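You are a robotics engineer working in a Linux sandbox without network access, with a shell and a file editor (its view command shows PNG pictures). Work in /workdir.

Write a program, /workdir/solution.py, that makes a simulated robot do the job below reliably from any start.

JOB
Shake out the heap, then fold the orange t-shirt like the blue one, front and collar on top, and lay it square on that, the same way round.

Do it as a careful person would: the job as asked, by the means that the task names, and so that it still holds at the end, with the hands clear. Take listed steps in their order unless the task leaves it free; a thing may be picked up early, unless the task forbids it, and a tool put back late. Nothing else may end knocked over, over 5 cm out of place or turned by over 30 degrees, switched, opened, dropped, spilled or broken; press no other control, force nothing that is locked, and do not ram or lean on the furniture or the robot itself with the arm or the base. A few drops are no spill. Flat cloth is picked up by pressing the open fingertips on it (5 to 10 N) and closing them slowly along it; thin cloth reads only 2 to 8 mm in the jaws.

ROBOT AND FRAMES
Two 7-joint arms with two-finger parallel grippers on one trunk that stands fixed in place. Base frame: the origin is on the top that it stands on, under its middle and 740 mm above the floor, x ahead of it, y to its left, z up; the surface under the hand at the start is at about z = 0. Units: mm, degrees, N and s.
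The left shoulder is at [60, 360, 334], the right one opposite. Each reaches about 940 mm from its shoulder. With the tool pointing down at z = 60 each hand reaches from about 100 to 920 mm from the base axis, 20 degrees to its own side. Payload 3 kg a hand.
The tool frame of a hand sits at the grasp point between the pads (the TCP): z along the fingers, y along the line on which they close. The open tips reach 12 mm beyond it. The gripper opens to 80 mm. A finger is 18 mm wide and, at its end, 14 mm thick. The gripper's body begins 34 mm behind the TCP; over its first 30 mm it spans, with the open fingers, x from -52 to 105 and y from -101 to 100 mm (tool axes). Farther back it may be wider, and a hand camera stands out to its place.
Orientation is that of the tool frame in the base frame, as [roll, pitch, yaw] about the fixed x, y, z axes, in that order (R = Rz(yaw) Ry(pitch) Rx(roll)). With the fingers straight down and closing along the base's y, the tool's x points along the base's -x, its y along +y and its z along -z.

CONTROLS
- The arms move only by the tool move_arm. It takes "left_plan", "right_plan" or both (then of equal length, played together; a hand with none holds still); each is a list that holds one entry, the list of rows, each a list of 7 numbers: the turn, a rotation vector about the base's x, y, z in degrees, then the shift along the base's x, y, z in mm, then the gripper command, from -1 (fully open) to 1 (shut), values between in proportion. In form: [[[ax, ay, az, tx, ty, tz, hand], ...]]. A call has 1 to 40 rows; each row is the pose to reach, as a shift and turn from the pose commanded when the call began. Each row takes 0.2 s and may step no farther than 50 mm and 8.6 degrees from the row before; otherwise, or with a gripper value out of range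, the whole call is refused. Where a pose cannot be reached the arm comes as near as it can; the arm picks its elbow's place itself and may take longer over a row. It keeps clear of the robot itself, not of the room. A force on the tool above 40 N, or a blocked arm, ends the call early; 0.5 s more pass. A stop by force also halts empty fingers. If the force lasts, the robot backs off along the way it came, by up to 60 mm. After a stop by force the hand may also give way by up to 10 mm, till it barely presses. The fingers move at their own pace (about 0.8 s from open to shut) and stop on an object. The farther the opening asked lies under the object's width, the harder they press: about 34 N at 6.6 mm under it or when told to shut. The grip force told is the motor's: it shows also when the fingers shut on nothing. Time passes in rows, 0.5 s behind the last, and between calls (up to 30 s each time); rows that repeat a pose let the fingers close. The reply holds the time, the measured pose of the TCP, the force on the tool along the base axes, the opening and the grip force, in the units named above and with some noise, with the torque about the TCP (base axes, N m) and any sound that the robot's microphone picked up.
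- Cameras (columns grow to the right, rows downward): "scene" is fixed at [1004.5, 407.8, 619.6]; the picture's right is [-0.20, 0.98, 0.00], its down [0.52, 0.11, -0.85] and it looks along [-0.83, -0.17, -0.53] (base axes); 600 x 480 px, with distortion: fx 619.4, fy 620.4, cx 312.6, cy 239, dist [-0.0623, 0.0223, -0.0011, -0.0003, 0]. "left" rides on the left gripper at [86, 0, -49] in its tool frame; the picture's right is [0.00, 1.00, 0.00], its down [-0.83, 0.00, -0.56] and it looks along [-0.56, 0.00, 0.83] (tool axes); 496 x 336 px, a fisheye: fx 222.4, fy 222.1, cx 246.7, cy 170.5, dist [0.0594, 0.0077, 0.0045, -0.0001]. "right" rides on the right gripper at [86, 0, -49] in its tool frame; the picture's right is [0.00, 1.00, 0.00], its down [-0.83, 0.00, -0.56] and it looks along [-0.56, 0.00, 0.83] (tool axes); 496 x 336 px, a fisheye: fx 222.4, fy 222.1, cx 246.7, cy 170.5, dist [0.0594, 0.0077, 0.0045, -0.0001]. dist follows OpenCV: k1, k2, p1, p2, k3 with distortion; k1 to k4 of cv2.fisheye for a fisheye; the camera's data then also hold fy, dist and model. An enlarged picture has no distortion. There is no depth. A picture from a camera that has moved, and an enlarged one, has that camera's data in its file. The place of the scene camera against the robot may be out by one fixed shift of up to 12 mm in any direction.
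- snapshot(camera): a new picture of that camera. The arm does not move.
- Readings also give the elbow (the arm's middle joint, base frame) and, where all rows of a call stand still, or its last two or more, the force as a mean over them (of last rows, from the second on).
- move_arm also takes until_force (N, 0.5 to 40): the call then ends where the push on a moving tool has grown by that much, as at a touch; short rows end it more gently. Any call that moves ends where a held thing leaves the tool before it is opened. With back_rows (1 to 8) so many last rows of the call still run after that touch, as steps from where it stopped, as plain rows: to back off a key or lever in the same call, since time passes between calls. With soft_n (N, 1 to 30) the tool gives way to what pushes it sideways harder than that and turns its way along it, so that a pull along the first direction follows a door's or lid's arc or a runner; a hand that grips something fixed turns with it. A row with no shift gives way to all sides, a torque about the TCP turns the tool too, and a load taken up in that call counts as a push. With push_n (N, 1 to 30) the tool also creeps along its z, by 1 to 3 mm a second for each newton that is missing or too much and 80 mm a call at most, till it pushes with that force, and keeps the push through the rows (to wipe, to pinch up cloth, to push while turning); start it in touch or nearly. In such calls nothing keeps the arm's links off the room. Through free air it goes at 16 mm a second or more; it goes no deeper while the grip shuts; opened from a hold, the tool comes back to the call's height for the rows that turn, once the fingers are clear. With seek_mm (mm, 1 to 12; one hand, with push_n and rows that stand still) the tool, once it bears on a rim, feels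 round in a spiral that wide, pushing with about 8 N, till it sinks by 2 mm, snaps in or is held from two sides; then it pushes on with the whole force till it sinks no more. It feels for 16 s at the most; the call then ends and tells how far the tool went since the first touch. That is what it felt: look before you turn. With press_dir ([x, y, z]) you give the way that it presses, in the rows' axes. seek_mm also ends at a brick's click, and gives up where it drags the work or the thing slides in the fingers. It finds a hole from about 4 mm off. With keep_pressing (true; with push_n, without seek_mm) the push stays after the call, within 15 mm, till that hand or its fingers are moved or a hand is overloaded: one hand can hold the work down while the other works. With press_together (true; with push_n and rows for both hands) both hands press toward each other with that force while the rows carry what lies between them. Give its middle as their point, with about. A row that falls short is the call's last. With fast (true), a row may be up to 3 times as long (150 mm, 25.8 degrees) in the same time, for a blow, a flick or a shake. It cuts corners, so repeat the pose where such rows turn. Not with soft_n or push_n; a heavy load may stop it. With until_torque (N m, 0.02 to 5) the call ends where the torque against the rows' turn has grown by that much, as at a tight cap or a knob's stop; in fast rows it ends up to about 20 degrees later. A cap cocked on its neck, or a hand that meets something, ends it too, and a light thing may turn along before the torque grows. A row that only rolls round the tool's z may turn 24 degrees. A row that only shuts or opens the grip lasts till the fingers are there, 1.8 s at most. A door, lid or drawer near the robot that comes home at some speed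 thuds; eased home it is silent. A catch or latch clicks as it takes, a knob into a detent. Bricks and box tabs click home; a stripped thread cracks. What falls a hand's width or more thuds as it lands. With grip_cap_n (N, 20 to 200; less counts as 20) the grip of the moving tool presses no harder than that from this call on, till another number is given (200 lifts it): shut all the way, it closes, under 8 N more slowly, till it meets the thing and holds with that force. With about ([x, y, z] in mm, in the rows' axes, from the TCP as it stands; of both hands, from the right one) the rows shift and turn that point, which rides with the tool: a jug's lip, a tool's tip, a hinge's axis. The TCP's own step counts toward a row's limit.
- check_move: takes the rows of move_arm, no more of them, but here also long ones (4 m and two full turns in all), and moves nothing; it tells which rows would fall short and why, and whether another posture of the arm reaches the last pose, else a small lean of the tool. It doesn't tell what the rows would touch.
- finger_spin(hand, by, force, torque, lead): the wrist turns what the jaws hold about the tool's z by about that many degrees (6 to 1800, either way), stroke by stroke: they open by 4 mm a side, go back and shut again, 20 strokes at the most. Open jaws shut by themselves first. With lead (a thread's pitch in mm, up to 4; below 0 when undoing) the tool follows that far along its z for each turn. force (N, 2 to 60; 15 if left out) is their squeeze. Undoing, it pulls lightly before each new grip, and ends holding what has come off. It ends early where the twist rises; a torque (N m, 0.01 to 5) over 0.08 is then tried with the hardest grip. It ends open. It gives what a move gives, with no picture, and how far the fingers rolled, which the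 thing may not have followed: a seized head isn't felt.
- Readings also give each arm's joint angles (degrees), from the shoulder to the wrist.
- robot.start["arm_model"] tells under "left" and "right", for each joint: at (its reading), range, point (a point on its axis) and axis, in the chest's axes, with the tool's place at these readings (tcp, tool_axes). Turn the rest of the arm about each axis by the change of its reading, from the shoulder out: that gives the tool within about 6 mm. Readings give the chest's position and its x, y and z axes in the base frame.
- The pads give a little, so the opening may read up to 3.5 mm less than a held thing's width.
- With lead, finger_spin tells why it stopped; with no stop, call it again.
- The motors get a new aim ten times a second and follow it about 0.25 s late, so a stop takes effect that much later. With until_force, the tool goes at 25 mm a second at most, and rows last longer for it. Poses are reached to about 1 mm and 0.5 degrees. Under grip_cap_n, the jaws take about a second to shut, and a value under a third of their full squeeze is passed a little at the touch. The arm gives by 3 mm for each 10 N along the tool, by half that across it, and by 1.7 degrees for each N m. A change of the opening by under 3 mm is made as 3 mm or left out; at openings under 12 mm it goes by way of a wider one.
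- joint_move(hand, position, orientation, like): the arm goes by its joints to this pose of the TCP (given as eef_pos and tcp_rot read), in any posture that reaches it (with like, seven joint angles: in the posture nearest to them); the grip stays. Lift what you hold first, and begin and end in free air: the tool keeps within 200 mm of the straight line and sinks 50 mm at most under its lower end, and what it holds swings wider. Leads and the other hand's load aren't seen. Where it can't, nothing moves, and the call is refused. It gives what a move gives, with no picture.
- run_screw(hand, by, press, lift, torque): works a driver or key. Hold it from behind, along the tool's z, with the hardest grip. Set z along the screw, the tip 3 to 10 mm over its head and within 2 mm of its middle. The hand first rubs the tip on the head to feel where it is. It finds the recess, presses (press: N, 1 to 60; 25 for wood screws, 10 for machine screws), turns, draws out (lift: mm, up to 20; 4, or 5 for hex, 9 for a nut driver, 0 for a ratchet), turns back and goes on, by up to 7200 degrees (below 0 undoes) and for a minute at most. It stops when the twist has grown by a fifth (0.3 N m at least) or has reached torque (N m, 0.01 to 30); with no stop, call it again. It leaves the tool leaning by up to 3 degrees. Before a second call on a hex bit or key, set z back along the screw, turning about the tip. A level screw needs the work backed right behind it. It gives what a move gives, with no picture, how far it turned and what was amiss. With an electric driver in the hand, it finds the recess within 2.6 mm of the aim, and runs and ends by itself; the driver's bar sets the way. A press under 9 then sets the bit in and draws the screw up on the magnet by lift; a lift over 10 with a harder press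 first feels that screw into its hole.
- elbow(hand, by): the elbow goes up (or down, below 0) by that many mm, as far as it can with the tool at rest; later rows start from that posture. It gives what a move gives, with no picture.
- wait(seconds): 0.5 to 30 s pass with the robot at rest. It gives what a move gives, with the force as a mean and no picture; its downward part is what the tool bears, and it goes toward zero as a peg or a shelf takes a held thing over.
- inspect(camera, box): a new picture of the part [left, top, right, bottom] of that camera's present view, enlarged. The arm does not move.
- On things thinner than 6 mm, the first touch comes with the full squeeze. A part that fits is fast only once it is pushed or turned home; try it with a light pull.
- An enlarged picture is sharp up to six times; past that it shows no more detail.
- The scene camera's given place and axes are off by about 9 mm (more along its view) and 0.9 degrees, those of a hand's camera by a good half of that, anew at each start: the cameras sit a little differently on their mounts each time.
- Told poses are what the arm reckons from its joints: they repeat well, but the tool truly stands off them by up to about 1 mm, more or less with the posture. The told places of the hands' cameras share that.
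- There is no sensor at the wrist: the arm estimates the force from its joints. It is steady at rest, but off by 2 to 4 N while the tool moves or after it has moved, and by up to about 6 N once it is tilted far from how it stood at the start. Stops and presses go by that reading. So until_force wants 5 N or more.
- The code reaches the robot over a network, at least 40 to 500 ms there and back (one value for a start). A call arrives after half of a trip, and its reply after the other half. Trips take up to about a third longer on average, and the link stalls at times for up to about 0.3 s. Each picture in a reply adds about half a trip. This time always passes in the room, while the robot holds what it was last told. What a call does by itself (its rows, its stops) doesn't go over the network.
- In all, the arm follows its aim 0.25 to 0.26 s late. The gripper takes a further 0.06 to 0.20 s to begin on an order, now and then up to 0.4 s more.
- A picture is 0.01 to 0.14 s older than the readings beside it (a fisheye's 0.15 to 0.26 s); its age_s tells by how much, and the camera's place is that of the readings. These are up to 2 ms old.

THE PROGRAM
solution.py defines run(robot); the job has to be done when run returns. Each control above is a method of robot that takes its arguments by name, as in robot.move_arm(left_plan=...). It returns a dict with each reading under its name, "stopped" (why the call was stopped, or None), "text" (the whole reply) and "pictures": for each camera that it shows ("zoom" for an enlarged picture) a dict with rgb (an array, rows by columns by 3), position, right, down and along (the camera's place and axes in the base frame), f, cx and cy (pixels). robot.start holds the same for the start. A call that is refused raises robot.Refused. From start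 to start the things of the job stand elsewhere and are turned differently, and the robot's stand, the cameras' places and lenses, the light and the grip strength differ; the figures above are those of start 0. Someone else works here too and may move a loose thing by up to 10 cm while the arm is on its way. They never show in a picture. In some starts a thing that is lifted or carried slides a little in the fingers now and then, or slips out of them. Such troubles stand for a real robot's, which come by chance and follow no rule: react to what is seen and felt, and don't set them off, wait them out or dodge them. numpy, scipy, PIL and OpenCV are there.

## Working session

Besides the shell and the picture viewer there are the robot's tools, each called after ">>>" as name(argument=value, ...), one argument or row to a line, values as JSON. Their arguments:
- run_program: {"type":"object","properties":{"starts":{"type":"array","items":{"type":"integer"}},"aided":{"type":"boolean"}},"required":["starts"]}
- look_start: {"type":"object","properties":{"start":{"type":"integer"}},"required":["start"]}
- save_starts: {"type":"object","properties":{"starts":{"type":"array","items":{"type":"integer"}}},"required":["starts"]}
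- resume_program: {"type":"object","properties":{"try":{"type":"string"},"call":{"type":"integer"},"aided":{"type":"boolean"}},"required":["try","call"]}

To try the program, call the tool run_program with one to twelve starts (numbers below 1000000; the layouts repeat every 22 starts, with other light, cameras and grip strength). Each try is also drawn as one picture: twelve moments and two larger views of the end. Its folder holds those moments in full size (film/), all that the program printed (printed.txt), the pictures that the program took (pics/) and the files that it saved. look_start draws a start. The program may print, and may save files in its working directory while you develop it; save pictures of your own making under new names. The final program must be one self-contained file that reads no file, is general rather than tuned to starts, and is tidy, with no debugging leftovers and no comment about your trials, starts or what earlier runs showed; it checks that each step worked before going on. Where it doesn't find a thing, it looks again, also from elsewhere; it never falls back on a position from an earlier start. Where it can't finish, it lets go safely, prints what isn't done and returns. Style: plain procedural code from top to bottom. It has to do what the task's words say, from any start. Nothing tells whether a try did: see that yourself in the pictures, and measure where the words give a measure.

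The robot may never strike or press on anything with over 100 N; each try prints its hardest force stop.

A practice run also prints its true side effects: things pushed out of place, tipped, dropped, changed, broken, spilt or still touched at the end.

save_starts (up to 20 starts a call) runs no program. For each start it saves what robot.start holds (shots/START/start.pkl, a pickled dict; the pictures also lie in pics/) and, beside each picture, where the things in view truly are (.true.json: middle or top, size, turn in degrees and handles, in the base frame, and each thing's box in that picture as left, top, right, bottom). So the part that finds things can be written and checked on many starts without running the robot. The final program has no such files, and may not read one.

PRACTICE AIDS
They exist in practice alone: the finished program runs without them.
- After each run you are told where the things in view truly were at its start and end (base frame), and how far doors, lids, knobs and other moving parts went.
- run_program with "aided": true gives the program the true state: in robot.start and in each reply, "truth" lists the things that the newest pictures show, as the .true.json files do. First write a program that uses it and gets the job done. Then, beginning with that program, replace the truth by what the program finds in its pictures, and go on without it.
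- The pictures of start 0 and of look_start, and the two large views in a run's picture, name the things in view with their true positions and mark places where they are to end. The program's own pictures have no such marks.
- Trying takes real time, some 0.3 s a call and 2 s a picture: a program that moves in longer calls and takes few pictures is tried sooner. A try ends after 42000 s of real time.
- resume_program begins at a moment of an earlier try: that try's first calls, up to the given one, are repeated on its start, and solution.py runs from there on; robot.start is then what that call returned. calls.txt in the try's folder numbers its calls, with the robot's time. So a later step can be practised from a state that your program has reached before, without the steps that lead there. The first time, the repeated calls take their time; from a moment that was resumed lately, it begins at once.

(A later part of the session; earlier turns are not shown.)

```bash
cd /workdir && ls && ls dev dev/parts dev/parts_v2 && wc -l dev/parts/*.py dev/parts_v2/*.py && cat build.sh
```

```text
__pycache__
brief.sh
build.sh
bystep.py
dev
fold.py
fold2.py
fold3.py
last.sh
lib0.py
mockall.sh
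pics
pilemove.py
res.py
runs
sheet.py
sheet2.py
shots
show.sh
show2.sh
solution.py
start0
v1.py
xs.py
dev:
base.py
c5.py
c6.py
cal.py
cal2.py
cheat.py
core.py
core_v1.py
dry.py
e1.py
e10.py
e11.py
e12.py
e13.py
e2.py
e3.py
e4.py
e5.py
e6.py
e7.py
e8.py
e9.py
ed.py
f1.py
f2.py
flib.py
g1.py
g2.py
g3.py
g4.py
hooks.py
hooks_v1.py
kin.py
mock.py
mock2.py
mock3.py
parts
parts_h
parts_v1
parts_v2
pile.py
scenes.pkl
t1.py
t10.py
t2.py
t3.py
t4.py
t5.py
t6.py
t7.py
t8.py
t9.py
tab.py
tab2.py
x1.py
x35.py
x36.py
x37.py
xh.py
xlib.py

dev/parts:
1_head.py
2_arms.py
3_sight.py
4_cloth.py
5_spread.py
6_fold.py

dev/parts_v2:
1_head.py
2_arms.py
3_sight.py
4_cloth.py
5_spread.py
6_fold.py
   117 dev/parts/1_head.py
   186 dev/parts/2_arms.py
   357 dev/parts/3_sight.py
   147 dev/parts/4_cloth.py
   186 dev/parts/5_spread.py
   196 dev/parts/6_fold.py
   118 dev/parts_v2/1_head.py
   185 dev/parts_v2/2_arms.py
   357 dev/parts_v2/3_sight.py
   144 dev/parts_v2/4_cloth.py
   187 dev/parts_v2/5_spread.py
   201 dev/parts_v2/6_fold.py
  2381 total
#!/bin/bash
cd /workdir; cat dev/parts/[1-6]_*.py > dev/core.py; cat dev/core.py dev/hooks.py "$@" > solution.py; python3 -m py_compile solution.py && wc -l dev/core.py
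```

```bash
cd /workdir && cat dev/parts/1_head.py dev/parts/2_*.py
```

```text
"""Shakes out the orange t-shirt, folds it like the blue one and lays it square on that.

The shirt is passed from tip to tip till it hangs by its sleeves, then laid face down by its hem. Its
sleeves are folded in, it is lifted by the shoulders and laid onto the pile in an S, front and collar
on top. Every step is chosen from a new picture, so a step that failed is simply done again.

Places on the table are complex numbers, x + iy in mm. A frame is a pair (origin, direction).
A pose of a hand is [x, y, z, yaw, lean x, lean y, opening]: at yaw 0 the fingers close along y with
the camera on the robot's side, and the wrist leans by so many degrees toward x and y.
"""
import cv2
import numpy as np
from scipy.optimize import least_squares
from scipy.spatial import ConvexHull
from scipy.spatial.transform import Rotation

HANDS = ("left", "right")
OTHER = {"left": "right", "right": "left"}
SIDE = {"left": 1, "right": -1}
SHOULDER = {"left": 60 + 360j, "right": 60 - 360j}
SHOULDER_Z, UPPER_ARM, FOREARM = 334, 327, 393
CAMERA = np.array([86.0, 0, -49])
PARK = {h: np.array([380, 640 * SIDE[h], 340, -50 * SIDE[h], 0, 0, 80.0]) for h in HANDS}
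# Balls (x, y, z, radius) that enclose a hand, in its tool frame, and the trunk, in the base frame.
HAND_BALLS = np.array([[0, y, -68, 36] for y in (-70, -35, 0, 35, 70)]
                      + [[0, 0, z, r] for z, r in ((-120, 50), (-165, 52), (-207, 58), (-245, 52))]
                      + [[86, 0, -52, 27], [0, 30, -15, 20], [0, -30, -15, 20]], float)
TRUNK_BALLS = np.array([[0, 0, z, 55 if z < 160 else 25] for z in range(30, 800, 55)], float)
# The lowest points of a shut hand, and the way in which they move as it opens.
UNDERSIDE = np.array([[0, -14, 12], [0, 14, 12], [100, 0, -34]] + [[x, y, -36] for x in (-25, 25) for y in (-90, -45, 45, 90)])
JAWS = np.sign(UNDERSIDE) * [0, 1, 0] * (UNDERSIDE[:, 2:] > 0)
# At this height of the tool its fingertips press on thin cloth but just miss the bare table.
PINCH_Z = 13.4

# Half outlines: the real part runs toward the collar, the imaginary part to the side.
TOP = [-13, -1 + 46j, -27 + 100j, -42 + 140j, -58 + 170j]
SLEEVE = [-100 + 218j, -170 + 185j, -168 + 146j]
HEM = [0, 143j, -70 + 143j]
FOLDED = [87, 94 + 43j, 64 + 84j, -84 + 77j, -95]
COLLAR = np.array([70 - 50j, 55 - 39j, 44 - 25j, 38, 44 + 25j, 55 + 39j, 70 + 50j])
FOLD_LINE = 88
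# How far the shirt hangs down from one tip, from two tips and from its hem.
TIP_DROP, TIPS_DROP, HEM_DROP = 420, 290, 346
TIPS_SPAN, HEM_SPAN = 368, 256
ROUNDS = 40

CELL = 2.5
GRID = np.arange(-100, 950, CELL)[:, None] + 1j * np.arange(-850, 850, CELL)

now = {}
scene = {}


# ---------------------------------------------------------------- plane geometry

def unit(v):
    return v / (np.abs(v) + 1e-9)


def heading(degrees):
    return np.exp(1j * np.radians(degrees))


def pair_angle(v):
    """Direction of v in degrees, counted so that 90 (from the right hand to the left) is the middle."""
    return (np.angle(v, deg=True) + 90) % 360 - 90


def over(x):
    return np.maximum(x, 0)


def place(frame, local):
    return frame[0] + frame[1] * local


def local(frame, p):
    return (p - frame[0]) / frame[1]


def in_space(p, z):
    return np.stack(np.broadcast_arrays(np.real(p), np.imag(p), z), -1)


def flat(xy):
    return xy[..., 0] + 1j * xy[..., 1]


def length(v):
    return np.linalg.norm(v, axis=-1, keepdims=True) + 1e-9


def mirrored(half):
    """The whole outline, from the end of one half round to the end of the other."""
    half = np.array(half, complex)
    return np.r_[half[half.imag > 0][::-1].conj(), half]


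def convex_sides(corners):
    sides = ConvexHull(np.c_[corners.real, corners.imag]).equations
    return flat(sides), -sides[:, 2]


def outside(sides, p):
    """How far p lies outside a convex shape (below 0: inside)."""
    return ((np.asarray(p)[..., None] * sides[0].conj()).real - sides[1]).max(-1)


def off_pile(p):
    return outside(convex_sides(place(scene["pile"], mirrored(FOLDED))), p)


def height(p, slope=45):
    """Height of what cloth at p lies on; beside the pile it slopes down to the table."""
    return scene["pile_top"] * np.clip(1 - off_pile(p) / slope, 0, 1)


# ---------------------------------------------------------------- the arms

def pose(p, z, yaw, lean=0, opening=0):
    return np.stack(np.broadcast_arrays(np.real(p), np.imag(p), z, yaw, np.real(lean), np.imag(lean), opening), -1) * 1.0


def lean_of(poses):
    return flat(poses[..., 4:])


def leaning(lean):
    return Rotation.from_rotvec(in_space(1j * lean, 0).reshape(-1, 3), degrees=True)


def tool_axes(poses):
    """The tool's x, y and z as rows."""
    yaw = heading(poses[..., 3])
    upright = np.stack([in_space(-yaw, 0), in_space(1j * yaw, 0), in_space(0 * yaw, -1)], -2)
    return upright @ leaning(lean_of(poses)).inv().as_matrix().reshape(upright.shape)


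def turn_of(poses):
    return Rotation.from_matrix(tool_axes(poses).swapaxes(-1, -2))


def across(v, axis):
    v = v - (v * axis).sum(-1, keepdims=True) * axis
    return v / length(v)


def wrist(h, poses):
    """The wrist's middle and the flange, as seen from the shoulder."""
    slant = heading(abs(lean_of(poses)))
    up = in_space(unit(lean_of(poses)) * slant.imag, slant.real)
    flange = poses[..., :3] + 210 * up - in_space(SHOULDER[h], SHOULDER_Z)
    return flange - 88 * across(flange, up), flange


def elbow(middle):
    """Where the elbow stands over an arm whose wrist has this middle."""
    reach = length(middle)
    along = (UPPER_ARM**2 + reach**2 - FOREARM**2) / (2 * reach)
    return middle / reach * along + across(np.eye(3)[2], middle / reach) * np.sqrt(over(UPPER_ARM**2 - along**2))


def leaned(h, poses):
    """The poses, leaning just enough to keep the wrist in easy reach and off the trunk, and the elbow off a wall behind.

    Near the table the jaws stay level.
    """
    tried = np.repeat(poses[..., None, :], 28, -2)
    radial, yaw, free = flat(tried) - SHOULDER[h], heading(tried[..., 3]), 1.5 * over(tried[..., 2] - 20)
    near = np.hypot(abs(radial), tried[..., 2] + 210 - SHOULDER_Z) < 620
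    lean = lean_of(tried) + np.arange(0, 56, 2) * np.where(near, unit(unit(radial) + 2), -unit(radial))
    lean = np.clip((lean / yaw).real, -12 - free, 24 + free) + 1j * np.clip((lean / yaw).imag, -free, free)
    tried[..., 4], tried[..., 5] = (lean * yaw).real, (lean * yaw).imag
    middle, flange = wrist(h, tried)
    strain = over(228 - length(middle)[..., 0]) + over(length(middle)[..., 0] - 690) + over(265 - abs(flat(flange)))
    strain += over(-(flat(elbow(middle)) / unit(flat(middle))).real - 125) + over(190 - abs(flat(middle) + SHOULDER[h]))
    return np.take_along_axis(tried, strain.round().argmin(-1)[..., None, None], -2)[..., 0, :]


def arm_balls(h, poses):
    w = wrist(h, poses)[0]
    bend = elbow(w)
    links = [bend + (w - bend) * k for k in np.linspace(0, 1, 6)] + [bend * k for k in (0, 0.35, 0.7)]
    links += [0 * w - [0, 0, down] for down in (90, 180, 270)] + [w + in_space(-60j * SIDE[h] * unit(flat(w)), 0)]
    centres = np.concatenate([poses[..., None, :3] + HAND_BALLS[:, :3] @ tool_axes(poses),
                              np.stack(links, -2) + in_space(SHOULDER[h], SHOULDER_Z)], -2)
    return centres, np.r_[HAND_BALLS[:, 3], 84, 84, 80, 76, 70, 66, [70] * 3, 80, 80, 90, 78]


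def clearance(a, b):
    apart = np.linalg.norm(a[0][..., :, None, :] - b[0][..., None, :, :], axis=-1)
    return (apart - a[1][:, None] - b[1]).min((-1, -2))


def shut_hands():
    return [h for h in HANDS if now[h][6] == 0]


def room(poses, others=None):
    """The least margin, in mm, of these poses to the arms' limits, the trunk, the pile and each other.

    Unless others tells where it is, a hand without poses is taken to hold still if shut, else to park.
    """
    others = others or {**PARK, **{h: now[h] for h in shut_hands()}}
    poses = {h: leaned(h, p) for h, p in poses.items()}
    balls = {h: arm_balls(h, poses.get(h, others[h])) for h in HANDS}
    margins = [clearance(balls["left"], balls["right"])]
    for h, p in poses.items():
        middle, flange = wrist(h, p)
        reach = length(middle)[..., 0]
        twist = SIDE[h] * (np.angle(flat(flange), deg=True) - p[..., 3]) - 45
        margins += [2 * (reach - 214), 2 * (706 - reach), 3 * (155 - abs(twist)), abs(flat(middle) + SHOULDER[h]) - 170,
                    clearance((balls[h][0], np.minimum(balls[h][1], 62)), (TRUNK_BALLS[:, :3], TRUNK_BALLS[:, 3])) - 8]
        if "pile" in scene:
            low = p[..., None, :3] + (UNDERSIDE + JAWS * p[..., None, 6:] / 2) @ tool_axes(p)
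            margins.append(8 * (low[..., 2] - height(flat(low), 18) + 2).min(-1))
    return np.min(np.broadcast_arrays(*margins), 0)


def take_bearings(hands):
    """Takes the measured poses as those from which the next rows are counted."""
    for h in hands:
        side, _, fingers = Rotation.from_euler("xyz", now["reply"][h + "_tcp_rot"], degrees=True).as_matrix().T
        lean = -unit(flat(fingers)) * np.degrees(np.arctan2(abs(flat(fingers)), -fingers[2]))
        middle = -90 * SIDE[h]
        yaw = middle + np.angle(-flat(leaning(-lean).apply(side)[0]) / heading(middle), deg=True)
        opening = min(now["reply"][h + "_opening"], 80)
        now[h] = np.r_[now["reply"][h + "_eef_pos"], yaw, lean.real, lean.imag, opening * (opening > 20)]


def rows_through(ways, speed):
    """Rows from the present poses through the waypoints, in steps of at most speed mm."""
    stops = {h: np.vstack([now[h], leaned(h, np.array(way, ndmin=2))]) for h, way in ways.items()}
    legs = np.array([np.diff(s, axis=0) for s in stops.values()])
    need = np.maximum(length(legs[..., :3]) / speed, length(legs[..., 3:6]) / (speed / 6))
    counts = np.ceil(need.max(0)[:, 0]).astype(int)
    rows = {}
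    for h, s in stops.items():
        rows[h] = np.vstack([np.linspace(a, b, n + 1)[1:] for a, b, n in zip(s, s[1:], counts)])
        rows[h][:, 6] = np.repeat(s[1:, 6], counts)
    return rows


def go(ways, speed=45, may_stop=False, **options):
    """Moves the hands through their waypoints; raises RuntimeError where that does not come off."""
    rows = rows_through(rows_through(ways, speed), speed * 1.08)
    if room(rows, now).min() < min(-8, room({h: now[h] for h in rows}, now) - 2):
        raise RuntimeError("no room for the move")
    for first in range(0, len(next(iter(rows.values()))), 40):
        plans = {}
        for h in rows:
            part = rows[h][first:first + 40]
            turns = (turn_of(part) * turn_of(now[h]).inv()).as_rotvec(degrees=True)
            plans[h + "_plan"] = [np.c_[turns, part[:, :3] - now[h][:3], 1 - part[:, 6] / 40].tolist()]
        now["reply"] = reply = now["robot"].move_arm(**plans, **options, fast=speed > 45)
        now.update({h: rows[h][:first + 40][-1] for h in rows})
        if reply["stopped"] or any(length(now[h][:3] - reply[h + "_eef_pos"]) > 12 for h in rows):
            take_bearings(rows)
            if not may_stop:
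                raise RuntimeError(reply["stopped"] or "a hand fell short")


def arc(h, start, goal):
    """Waypoints that lead round the arm's own shoulder, well above the table."""
    way = np.linspace(start, goal, 4 + int(length((goal - start)[:4])[0] / 60))
    ends = flat(way[[0, -1]]) - SHOULDER[h]
    p = SHOULDER[h] + np.linspace(*abs(ends), len(way)) * np.exp(1j * np.linspace(*np.angle(ends), len(way)))
    return np.vstack([pose(p, np.maximum(way[:, 2], 150), way[:, 3], lean_of(way), goal[6])[1:-1], goal])


def swing(h, goal):
    """Takes an empty hand to this pose by its joints, with the elbow straight above the arm."""
    w, flange = wrist(h, goal)
    reach, bearing = length(w)[0], np.angle(flat(flange), deg=True)
    raised = np.degrees(np.arcsin(w[2] / reach) + np.arccos((UPPER_ARM**2 + reach**2 - FOREARM**2) / (2 * UPPER_ARM * reach)))
    bend = 206.7 - np.degrees(np.arccos((UPPER_ARM**2 + FOREARM**2 - reach**2) / (2 * UPPER_ARM * FOREARM)))
    joints = np.array([-SIDE[h] * bearing, 75.4 - raised, 0, bend, 0, 104.6 + raised - bend, SIDE[h] * (goal[3] - bearing)])
    try:
        now["reply"] = now["robot"].joint_move(hand=h, position=goal[:3].tolist(), like=joints.tolist(),
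                                               orientation=turn_of(goal).as_euler("xyz", degrees=True).tolist())
    except now["robot"].Refused:
        return go({h: arc(h, now[h], goal)}, 100)
    take_bearings([h])
    if length(now[h][:3] - goal[:3]) > 12:
        raise RuntimeError(now["reply"]["stopped"] or "a hand fell short")


def travel(goals):
    """Takes the empty hands to these poses, in an order that keeps them apart. An empty hand with none parks."""
    def merit(order):
        places, least = dict(now), 25
        for h, goal in order:
            least = min(least, room({h: arc(h, places[h], goal)}, places).min())
            places[h] = goal
        return least - 3 * len(order)

    moves = [(h, leaned(h, goals.get(h, PARK[h]))) for h in HANDS if h not in shut_hands()]
    moves = sorted(((h, goal) for h, goal in moves if length((goal - now[h])[:6]) > 8), key=lambda m: m[0] in goals)
    orders = [moves, moves[::-1]]
    orders += [[(h, PARK[h]) for h, _ in order[-count:]] + order for order in orders for count in (1, 2)]
    for h, goal in max(orders, key=merit):
        swing(h, goal)
```

```bash
cd /workdir && cat dev/parts/3_sight.py
```

```text
# ---------------------------------------------------------------- seeing

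def camera_axes(picture):
    return np.array([picture["right"], picture["down"], picture["along"]], float).T


def corrected(picture):
    """The picture with its camera's place and axes put right."""
    error, axes = scene["camera_error"][HANDS.index(picture["hand"])], camera_axes(picture)
    right, down, along = (axes @ Rotation.from_rotvec(error[3:], degrees=True).as_matrix()).T
    return {**picture, "position": picture["position"] + axes @ error[:3], "right": right, "down": down, "along": along}


def from_above(picture, z, grid=GRID):
    """The logarithm of a hand camera's colours at the grid's places; nan where it does not see them."""
    x, y, depth = np.moveaxis((in_space(grid, z) - picture["position"]) @ camera_axes(picture), -1, 0)
    angle = np.arctan2(np.hypot(x, y), depth)
    spread = angle * np.polyval([*picture["dist"][3::-1], 1], angle**2) / (np.hypot(x, y) + 1e-9)
    u, v = picture["cx"] + picture["f"] * x * spread, picture["cy"] + picture["fy"] * y * spread
    rgb = cv2.GaussianBlur(picture["rgb"].astype("f4"), (0, 0), 0.6)
    colours = np.log(cv2.remap(rgb, u.astype("f4"), v.astype("f4"), cv2.INTER_LINEAR) + 4)
    above_fingers = v < picture["cy"] + 60
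    colours[~(above_fingers & (v > 1) & (u > 1) & (u < rgb.shape[1] - 2) & (angle < 1.02))] = np.nan
    return colours


def warmth(colours):
    return colours[..., 0] - colours[..., 2]


def redness(colours):
    return colours[..., 0] - 1.5 * colours[..., 1] + 0.5 * colours[..., 2]


def disc(mm):
    return cv2.getStructuringElement(cv2.MORPH_ELLIPSE, (2 * round(mm / CELL) + 1,) * 2)


def grown(mask, mm):
    return cv2.dilate(mask.astype("u1"), disc(mm)) > 0


def cleaned(mask, mm):
    return cv2.morphologyEx(mask.astype("u1"), cv2.MORPH_OPEN, disc(mm)) > 0


def value_at(image, p):
    cell = (np.asarray(p) - GRID[0, 0]) / CELL
    return image[np.clip(np.rint(cell.real).astype(int), 0, GRID.shape[0] - 1),
                 np.clip(np.rint(cell.imag).astype(int), 0, GRID.shape[1] - 1)]


def area(mask):
    return mask.sum() * CELL**2


def blobs(mask):
    """The mask's separate parts with their holes filled, the largest first."""
    contours = cv2.findContours(mask.astype("u1"), cv2.RETR_EXTERNAL, cv2.CHAIN_APPROX_NONE)[0]
    return [cv2.drawContours(np.zeros(mask.shape, "u1"), [c], 0, 1, -1) > 0
            for c in sorted(contours, key=cv2.contourArea, reverse=True)[:4]]


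def even_outline(corners, smooth=1):
    """Points about 6 mm apart along a closed polygon, with their outward normals."""
    corners = np.r_[corners, corners[0]]
    way = np.r_[0, np.cumsum(abs(np.diff(corners)))]
    points = np.interp(np.linspace(0, way[-1], max(int(way[-1] / 6), 8), endpoint=False), way, corners)
    normals = unit(np.roll(points, -smooth) - np.roll(points, smooth)) / 1j
    return points, normals * np.sign((points.conj() * normals).real.sum())


def outline(mask):
    contour = max(cv2.findContours(mask.astype("u1"), cv2.RETR_EXTERNAL, cv2.CHAIN_APPROX_NONE)[0], key=len)
    points, normals = even_outline(GRID[contour[:, 0, 1], contour[:, 0, 0]], 2)
    return points + normals * CELL / 2, normals


def pattern(half):
    """The points and normals of a symmetric piece of outline that is open at its near end."""
    corners = mirrored(half)
    points, normals = even_outline(corners)
    return part_of((points, normals), (abs(points.real - corners[-1].real) > 1) | (abs(points.imag) > corners[-1].imag))


def part_of(edge, chosen):
    return edge[0][chosen], edge[1][chosen]


def misfit(edge, model, frame):
    """Distances between seen points (rows) and model points (columns); large where they face apart."""
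    facing = (edge[1][:, None] / (model[1] * frame[1])).real
    return abs(edge[0][:, None] - place(frame, model[0])) + 100 * over(0.85 - facing)


def refine(edge, model, frame):
    """Slides and turns the frame till the model lies on the nearest parts of the seen edge."""
    origin, direction = frame
    for reach in (16, 12, 9, 7, 5, 5):
        distances = misfit(edge, model, (origin, direction))
        nearest, weight = distances.argmin(1), np.exp(-(distances.min(1) / reach) ** 2 / 4)
        points, normals = place((origin, direction), model[0][nearest]), model[1][nearest] * direction
        pivot = np.average(points, weights=weight + 1e-9)
        slopes = np.c_[normals.real, normals.imag, (1j * (points - pivot) / normals).real / 100] * weight[:, None]
        gaps = ((edge[0] - points) / normals).real * weight
        x, y, turn = np.linalg.solve(slopes.T @ slopes + 0.3 * np.eye(3), slopes.T @ gaps)
        origin = pivot + x + 1j * y + (origin - pivot) * np.exp(1j * turn / 100)
        direction = direction * np.exp(1j * turn / 100)
    return origin, direction


def fits(edge, model, directions, count):
    """Frames in which the model lies on much of the seen edge, found by voting."""
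    found, middle = [], edge[0].mean()
    for direction in directions:
        i, j = np.nonzero((edge[1][:, None] / (model[1] * direction)).real > 0.96)
        cells = (edge[0][i] - model[0][j] * direction - middle) / 6 + 100 + 100j
        votes = np.histogram2d(cells.real, cells.imag, 200, [[0, 200]] * 2)[0]
        votes = cv2.GaussianBlur(votes, (0, 0), 1)
        x, y = np.unravel_index(votes.argmax(), votes.shape)
        found.append((votes.max(), middle + 6 * (x - 99.5 + 1j * (y - 99.5)), direction))
    peaks = []
    for _, origin, direction in sorted(found, key=lambda f: -f[0]):
        if all(abs(origin - o) + 200 * abs(direction - d) > 60 for o, d in peaks):
            peaks.append((origin, direction))
    return [refine(edge, model, frame) for frame in peaks[:count]]


def matched(edge, model, frame, tolerance=8):
    """For each model point, how well (0 to 1) the seen edge runs through it."""
    return np.exp(-(over(misfit(edge, model, frame).min(0) - 3) / tolerance) ** 2)


def grain_matches(pictures):
    """Pairs of rays (two picture numbers, two directions in their cameras) that meet the same wood grain."""
    grains = []
    for picture in pictures:
        colours = from_above(picture, 0)
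        wood = (warmth(colours) > 0.35) & (redness(colours) < 0.27)
        grey = np.nan_to_num(colours.mean(-1), nan=4)
        grain = cv2.GaussianBlur(grey, (0, 0), 0.5) - cv2.GaussianBlur(grey, (0, 0), 4)
        grain /= np.sqrt(cv2.GaussianBlur(grain**2, (0, 0), 8) + 1e-4)
        wood &= (abs(GRID.real - 380) < 430) & (abs(GRID.imag) < 680)
        grains.append((np.clip(128 + 45 * grain, 0, 255).astype("u1"), ~grown(~wood, 28)))
    pairs = []
    for i, j in zip(*np.triu_indices(len(pictures), 1)):
        both = (grains[i][1] & grains[j][1]).astype("u1")
        spots = cv2.goodFeaturesToTrack(grains[i][0], 150, 0.01, 12, mask=both, blockSize=15)
        for u, v in [] if spots is None else spots[:, 0].astype(int):
            window, patch = grains[j][0][v - 21:v + 22, u - 21:u + 22], grains[i][0][v - 13:v + 14, u - 13:u + 14]
            score = cv2.matchTemplate(window, patch, cv2.TM_CCOEFF_NORMED)
            a, b = np.unravel_index(score.argmax(), score.shape)
            if score[a, b] < 0.55 or min(a, b) < 1 or max(a, b) > 15:
                continue
            peak = score[a - 1:a + 2, b - 1:b + 2]
            da, db = np.gradient(peak)
            mixed = (da[1, 2] - da[1, 0]) / 2
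            bend = [[np.diff(peak[:, 1], 2)[0], mixed], [mixed, np.diff(peak[1], 2)[0]]]
            if np.linalg.eigvalsh(bend).max() < -0.015:
                shift = CELL * flat([a - 8, b - 8] - np.linalg.solve(bend, [da[1, 1], db[1, 1]]))
                rays = [(in_space(p, 0) - pictures[k]["position"]) @ camera_axes(pictures[k])
                        for k, p in ((i, GRID[v, u]), (j, GRID[v, u] + shift))]
                pairs.append([i, j, *rays[0], *rays[1]])
    return np.array(pairs).reshape(-1, 8)


def calibrate(pictures):
    """Finds how the hand cameras sit on their mounts, so that all pictures agree on the table's grain."""
    def disagreement(error, pairs, scale):
        scene["camera_error"] = error.reshape(2, 6)
        views = [corrected(p) for p in pictures]
        places, axes = np.array([v["position"] for v in views]), np.array([camera_axes(v) for v in views])
        hits = []
        for k, ray in ((pairs[:, 0].astype(int), pairs[:, 2:5]), (pairs[:, 1].astype(int), pairs[:, 5:])):
            ray = np.einsum("nij,nj->ni", axes[k], ray)
            hits.append(places[k, :2] - ray[:, :2] * places[k, 2:] / ray[:, 2:])
        return np.r_[(hits[0] - hits[1]).ravel() / scale, error / np.tile([4, 4, 6, 0.5, 0.5, 0.5], 2)]

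    scene["camera_error"] = np.zeros((2, 6))
    for scale in (3, 1):
        pairs = grain_matches([corrected(p) for p in pictures])
        best = least_squares(disagreement, scene["camera_error"].ravel(), loss="cauchy", args=(pairs, scale))
        scene["camera_error"] = best.x.reshape(2, 6)


def median_seen(views):
    """The median over the views that see a place; 0 where none does."""
    views = np.sort(views, 0)
    count = np.isfinite(views).sum(0, keepdims=True)
    middle = [np.take_along_axis(views, k, 0)[0] for k in (over(count - 1) // 2, count // 2)]
    return np.nan_to_num(np.mean(middle, 0))


def find_pile(pictures):
    """Finds the blue shirt, its height from the pictures' parallax and its collar from outline and seam."""
    model, guess = even_outline(mirrored(FOLDED)), 30
    views = [from_above(p, guess) for p in pictures]
    best = (0.6, None)
    for blob in blobs(cleaned(median_seen([warmth(v) for v in views]) < -0.1, 10)):
        edge = outline(blob)
        for frame in fits(edge, model, heading(np.arange(0, 360, 5)), 1):
            best = max(best, (matched(edge, model, frame).mean(), blob), key=lambda b: b[0])
    if best[1] is None:
        return False
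    near = grown(best[1], 25)
    whole = [k for k, v in enumerate(views) if np.isfinite(v[near]).all()
             and 0.85 < area(near & (warmth(v) < -0.1)) / area(best[1]) < 1.2]
    if not whole:
        return False
    slopes, places = [[0, 0, 0.05]], [0.05 * guess]
    for k in whole:
        middle, eye = GRID[near & (warmth(views[k]) < -0.1)].mean(), np.array(pictures[k]["position"])
        lean = (flat(eye) - middle) / (eye[2] - guess)
        slopes += [[1, 0, -lean.real], [0, 1, -lean.imag]]
        places += [(middle - lean * guess).real, (middle - lean * guess).imag]
    x, y, z = np.linalg.lstsq(slopes, places, rcond=None)[0]
    scene["pile_top"] = z + 13
    colours = median_seen([from_above(pictures[k], z + 8) for k in whole])
    edge = outline(blobs(cleaned(near & (warmth(colours) < -0.1), 10))[0])
    grey = cv2.GaussianBlur(colours.mean(-1), (0, 0), 1)

    def likeness(frame):
        seam = value_at(grey, place(frame, COLLAR - 14)) - value_at(grey, place(frame, COLLAR))
        return matched(edge, model, frame, 4).mean() + 3 * np.median(seam)

    first = fits(edge, model, heading(np.arange(0, 360, 5)), 1)[0]
    scene["pile"] = max((refine(edge, model, (x + 1j * y, first[1] * 1j**k)) for k in range(4)), key=likeness)
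    return True


def find_table(pictures):
    """Finds the table's four edges. One that does not show clearly is put just beyond what stands on it."""
    slopes = []
    for colours in (from_above(p, 0) for p in pictures):
        tints = cv2.GaussianBlur(np.dstack([warmth(colours), 2 * redness(colours), colours.mean(-1) / 2]), (0, 0), 1.3)
        slopes.append(np.gradient(tints, CELL, axis=(0, 1)))
    slope = flat(np.moveaxis(median_seen(slopes), 0, -1))
    strength = length(abs(slope))[..., 0]
    steep = strength > 0.002
    weight = np.minimum(strength[steep] / 0.006, 1) * CELL**2 / 12
    slope, points = slope[steep] / strength[steep][:, None], GRID[steep]
    standing = np.r_[list(SHOULDER.values()), place(scene["pile"], mirrored(FOLDED))]

    def edge_toward(normal):
        nearest = (standing / normal).real.max()
        beyond = (points / normal).real - nearest
        square_on = ((slope / normal).real ** 2).sum(1) ** 2
        lengths = np.bincount((beyond[beyond > 0] / 4).astype(int), (weight * square_on)[beyond > 0], 400)
        lengths = np.convolve(lengths, np.ones(3), "same") - np.convolve(lengths, np.ones(21) / 7, "same")
        return lengths.max(), nearest + (4 * lengths.argmax() + 2 if lengths.max() > 280 else 45)

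    def sides(angle):
        return np.array([edge_toward(heading(angle) * 1j**k) for k in range(4)])

    angle = max(np.arange(0, 90, 1.5), key=lambda a: sides(a)[:, 0].sum())
    angle = max(angle + np.arange(-1, 1.1, 0.5), key=lambda a: sides(a)[:, 0].sum())
    scene["table"] = heading(angle) * 1j ** np.arange(4), sides(angle)[:, 1]


def follow_pile(pictures):
    """Keeps the pile's place up to date from as much of its edge as shows."""
    points, normals = [], []
    for picture in pictures:
        colours = from_above(picture, scene["pile_top"] - 5)
        blue = cleaned((warmth(colours) < -0.1) & (abs(GRID - scene["pile"][0]) < 260), 5)
        blue &= outside(scene["table"], GRID) < 20
        for blob in blobs(blue):
            p, n = outline(blob)
            beside = value_at(colours, p + 9 * n)
            free = (redness(beside) < scene["wood"] + 0.1) & (warmth(beside) > 0.5) & (area(blob) > 1500)
            points, normals = np.r_[points, p[free]], np.r_[normals, n[free]]
    if len(points) > 40:
        edge, model = (points, normals), even_outline(mirrored(FOLDED))
        frames = fits(edge, model, scene["pile"][1] * heading(np.arange(-40, 41, 5)), 1)
        frames.append(refine(edge, model, scene["pile"]))
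        shares = [matched(edge, model, frame, 4).mean() for frame in frames]
        if max(shares) > 0.45:
            scene["pile"] = frames[int(shares[1] > shares[0] - 0.1)]


def find_shirt(colours):
    """What a view from above shows of the orange shirt, or None."""
    on_table = (outside(scene["table"], GRID) < -3) & (abs(GRID) > 70)
    for h in HANDS:
        on_table &= abs(GRID - SHOULDER[h]) > 105
    red, warm = (cv2.GaussianBlur(tint(colours), (0, 0), 0.7) for tint in (redness, warmth))
    wood = on_table & (warm > 0.5) & (red < 0.27)
    if area(wood) < 5000:
        return None
    scene["wood"] = np.median(red[wood])
    orange = cleaned(on_table & (red > scene["wood"] + 0.125) & (warm > red + 0.33), 2.5)
    parts = blobs(orange)
    if not parts or area(parts[0]) < 4000:
        return None
    pale = cleaned((warm < 0.55) & (warm > -0.05) & ~grown(warm < -0.2, 8), 4)
    near = grown(parts[0], 40)
    pale &= near & (outside(convex_sides(GRID[orange & near]), GRID) < 0)
    mask = blobs(orange | grown(pale, 4))[0]
    return {"mask": mask, "edge": outline(mask), "print": GRID[pale & mask], "middle": GRID[mask].mean(),
            "whole": np.isfinite(red[grown(mask, 10)]).all()}


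def eye(p, z, yaw, tilt=22):
    """The pose that puts a hand's camera at this place, looking nearly straight down."""
    poses = pose(p, z, yaw, tilt * heading(yaw), 80)
    poses[..., :3] -= CAMERA @ tool_axes(poses)
    return poses


def snap(hands):
    now["robot"].wait(seconds=0.5)
    return [{**now["robot"].snapshot(camera=h)["pictures"][h], "hand": h} for h in hands]


def survey(turn=0):
    """Looks over the whole table from six places; gives the middle of the orange shirt, or None."""
    pictures = []
    for p, z, yaw, tilt in ((400 + 200j, 620, 0, 22), (430 + 400j, 500, -80, 22), (520 + 230j, 520, -165, 30)):
        travel({h: eye(p.real + 1j * SIDE[h] * (p.imag + 2 * turn), z, SIDE[h] * (yaw + turn), tilt) for h in HANDS})
        pictures += snap(HANDS)
    calibrate(pictures)
    pictures = [corrected(p) for p in pictures]
    if not find_pile(pictures):
        return None
    find_table(pictures)
    shirt = find_shirt(median_seen([from_above(p, 4) for p in pictures]))
    return shirt and shirt["middle"]


def glance(p, z=520):
    """Looks down on p with an empty hand; gives what shows of the shirt, or None."""
    choices = []
    for h in HANDS:
        if h not in shut_hands():
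            poses = eye(p, z, -90 * SIDE[h] + np.arange(-120, 121, 15))
            effort = abs(poses[:, 3] - now[h][3]) + abs(p - SHOULDER[h]) - 30 * np.minimum(room({h: poses}), 25)
            effort += 40 * abs(lean_of(leaned(h, poses)) - lean_of(poses))
            choices.append((effort.min(), h, poses[effort.argmin()]))
    _, h, goal = min(choices, key=lambda c: c[0])
    travel({h: goal})
    picture = corrected(snap([h])[0])
    follow_pile([picture])
    shirt = find_shirt(from_above(picture, height(GRID) + 4))
    if shirt:
        scene["shirt"] = shirt["middle"]
    return shirt


def look():
    """Looks at the shirt where it is thought to lie, and again till all of it is in view."""
    for z in (540, 580, 620):
        shirt = glance(scene["shirt"], z)
        if shirt and shirt["whole"]:
            break
    return shirt
```

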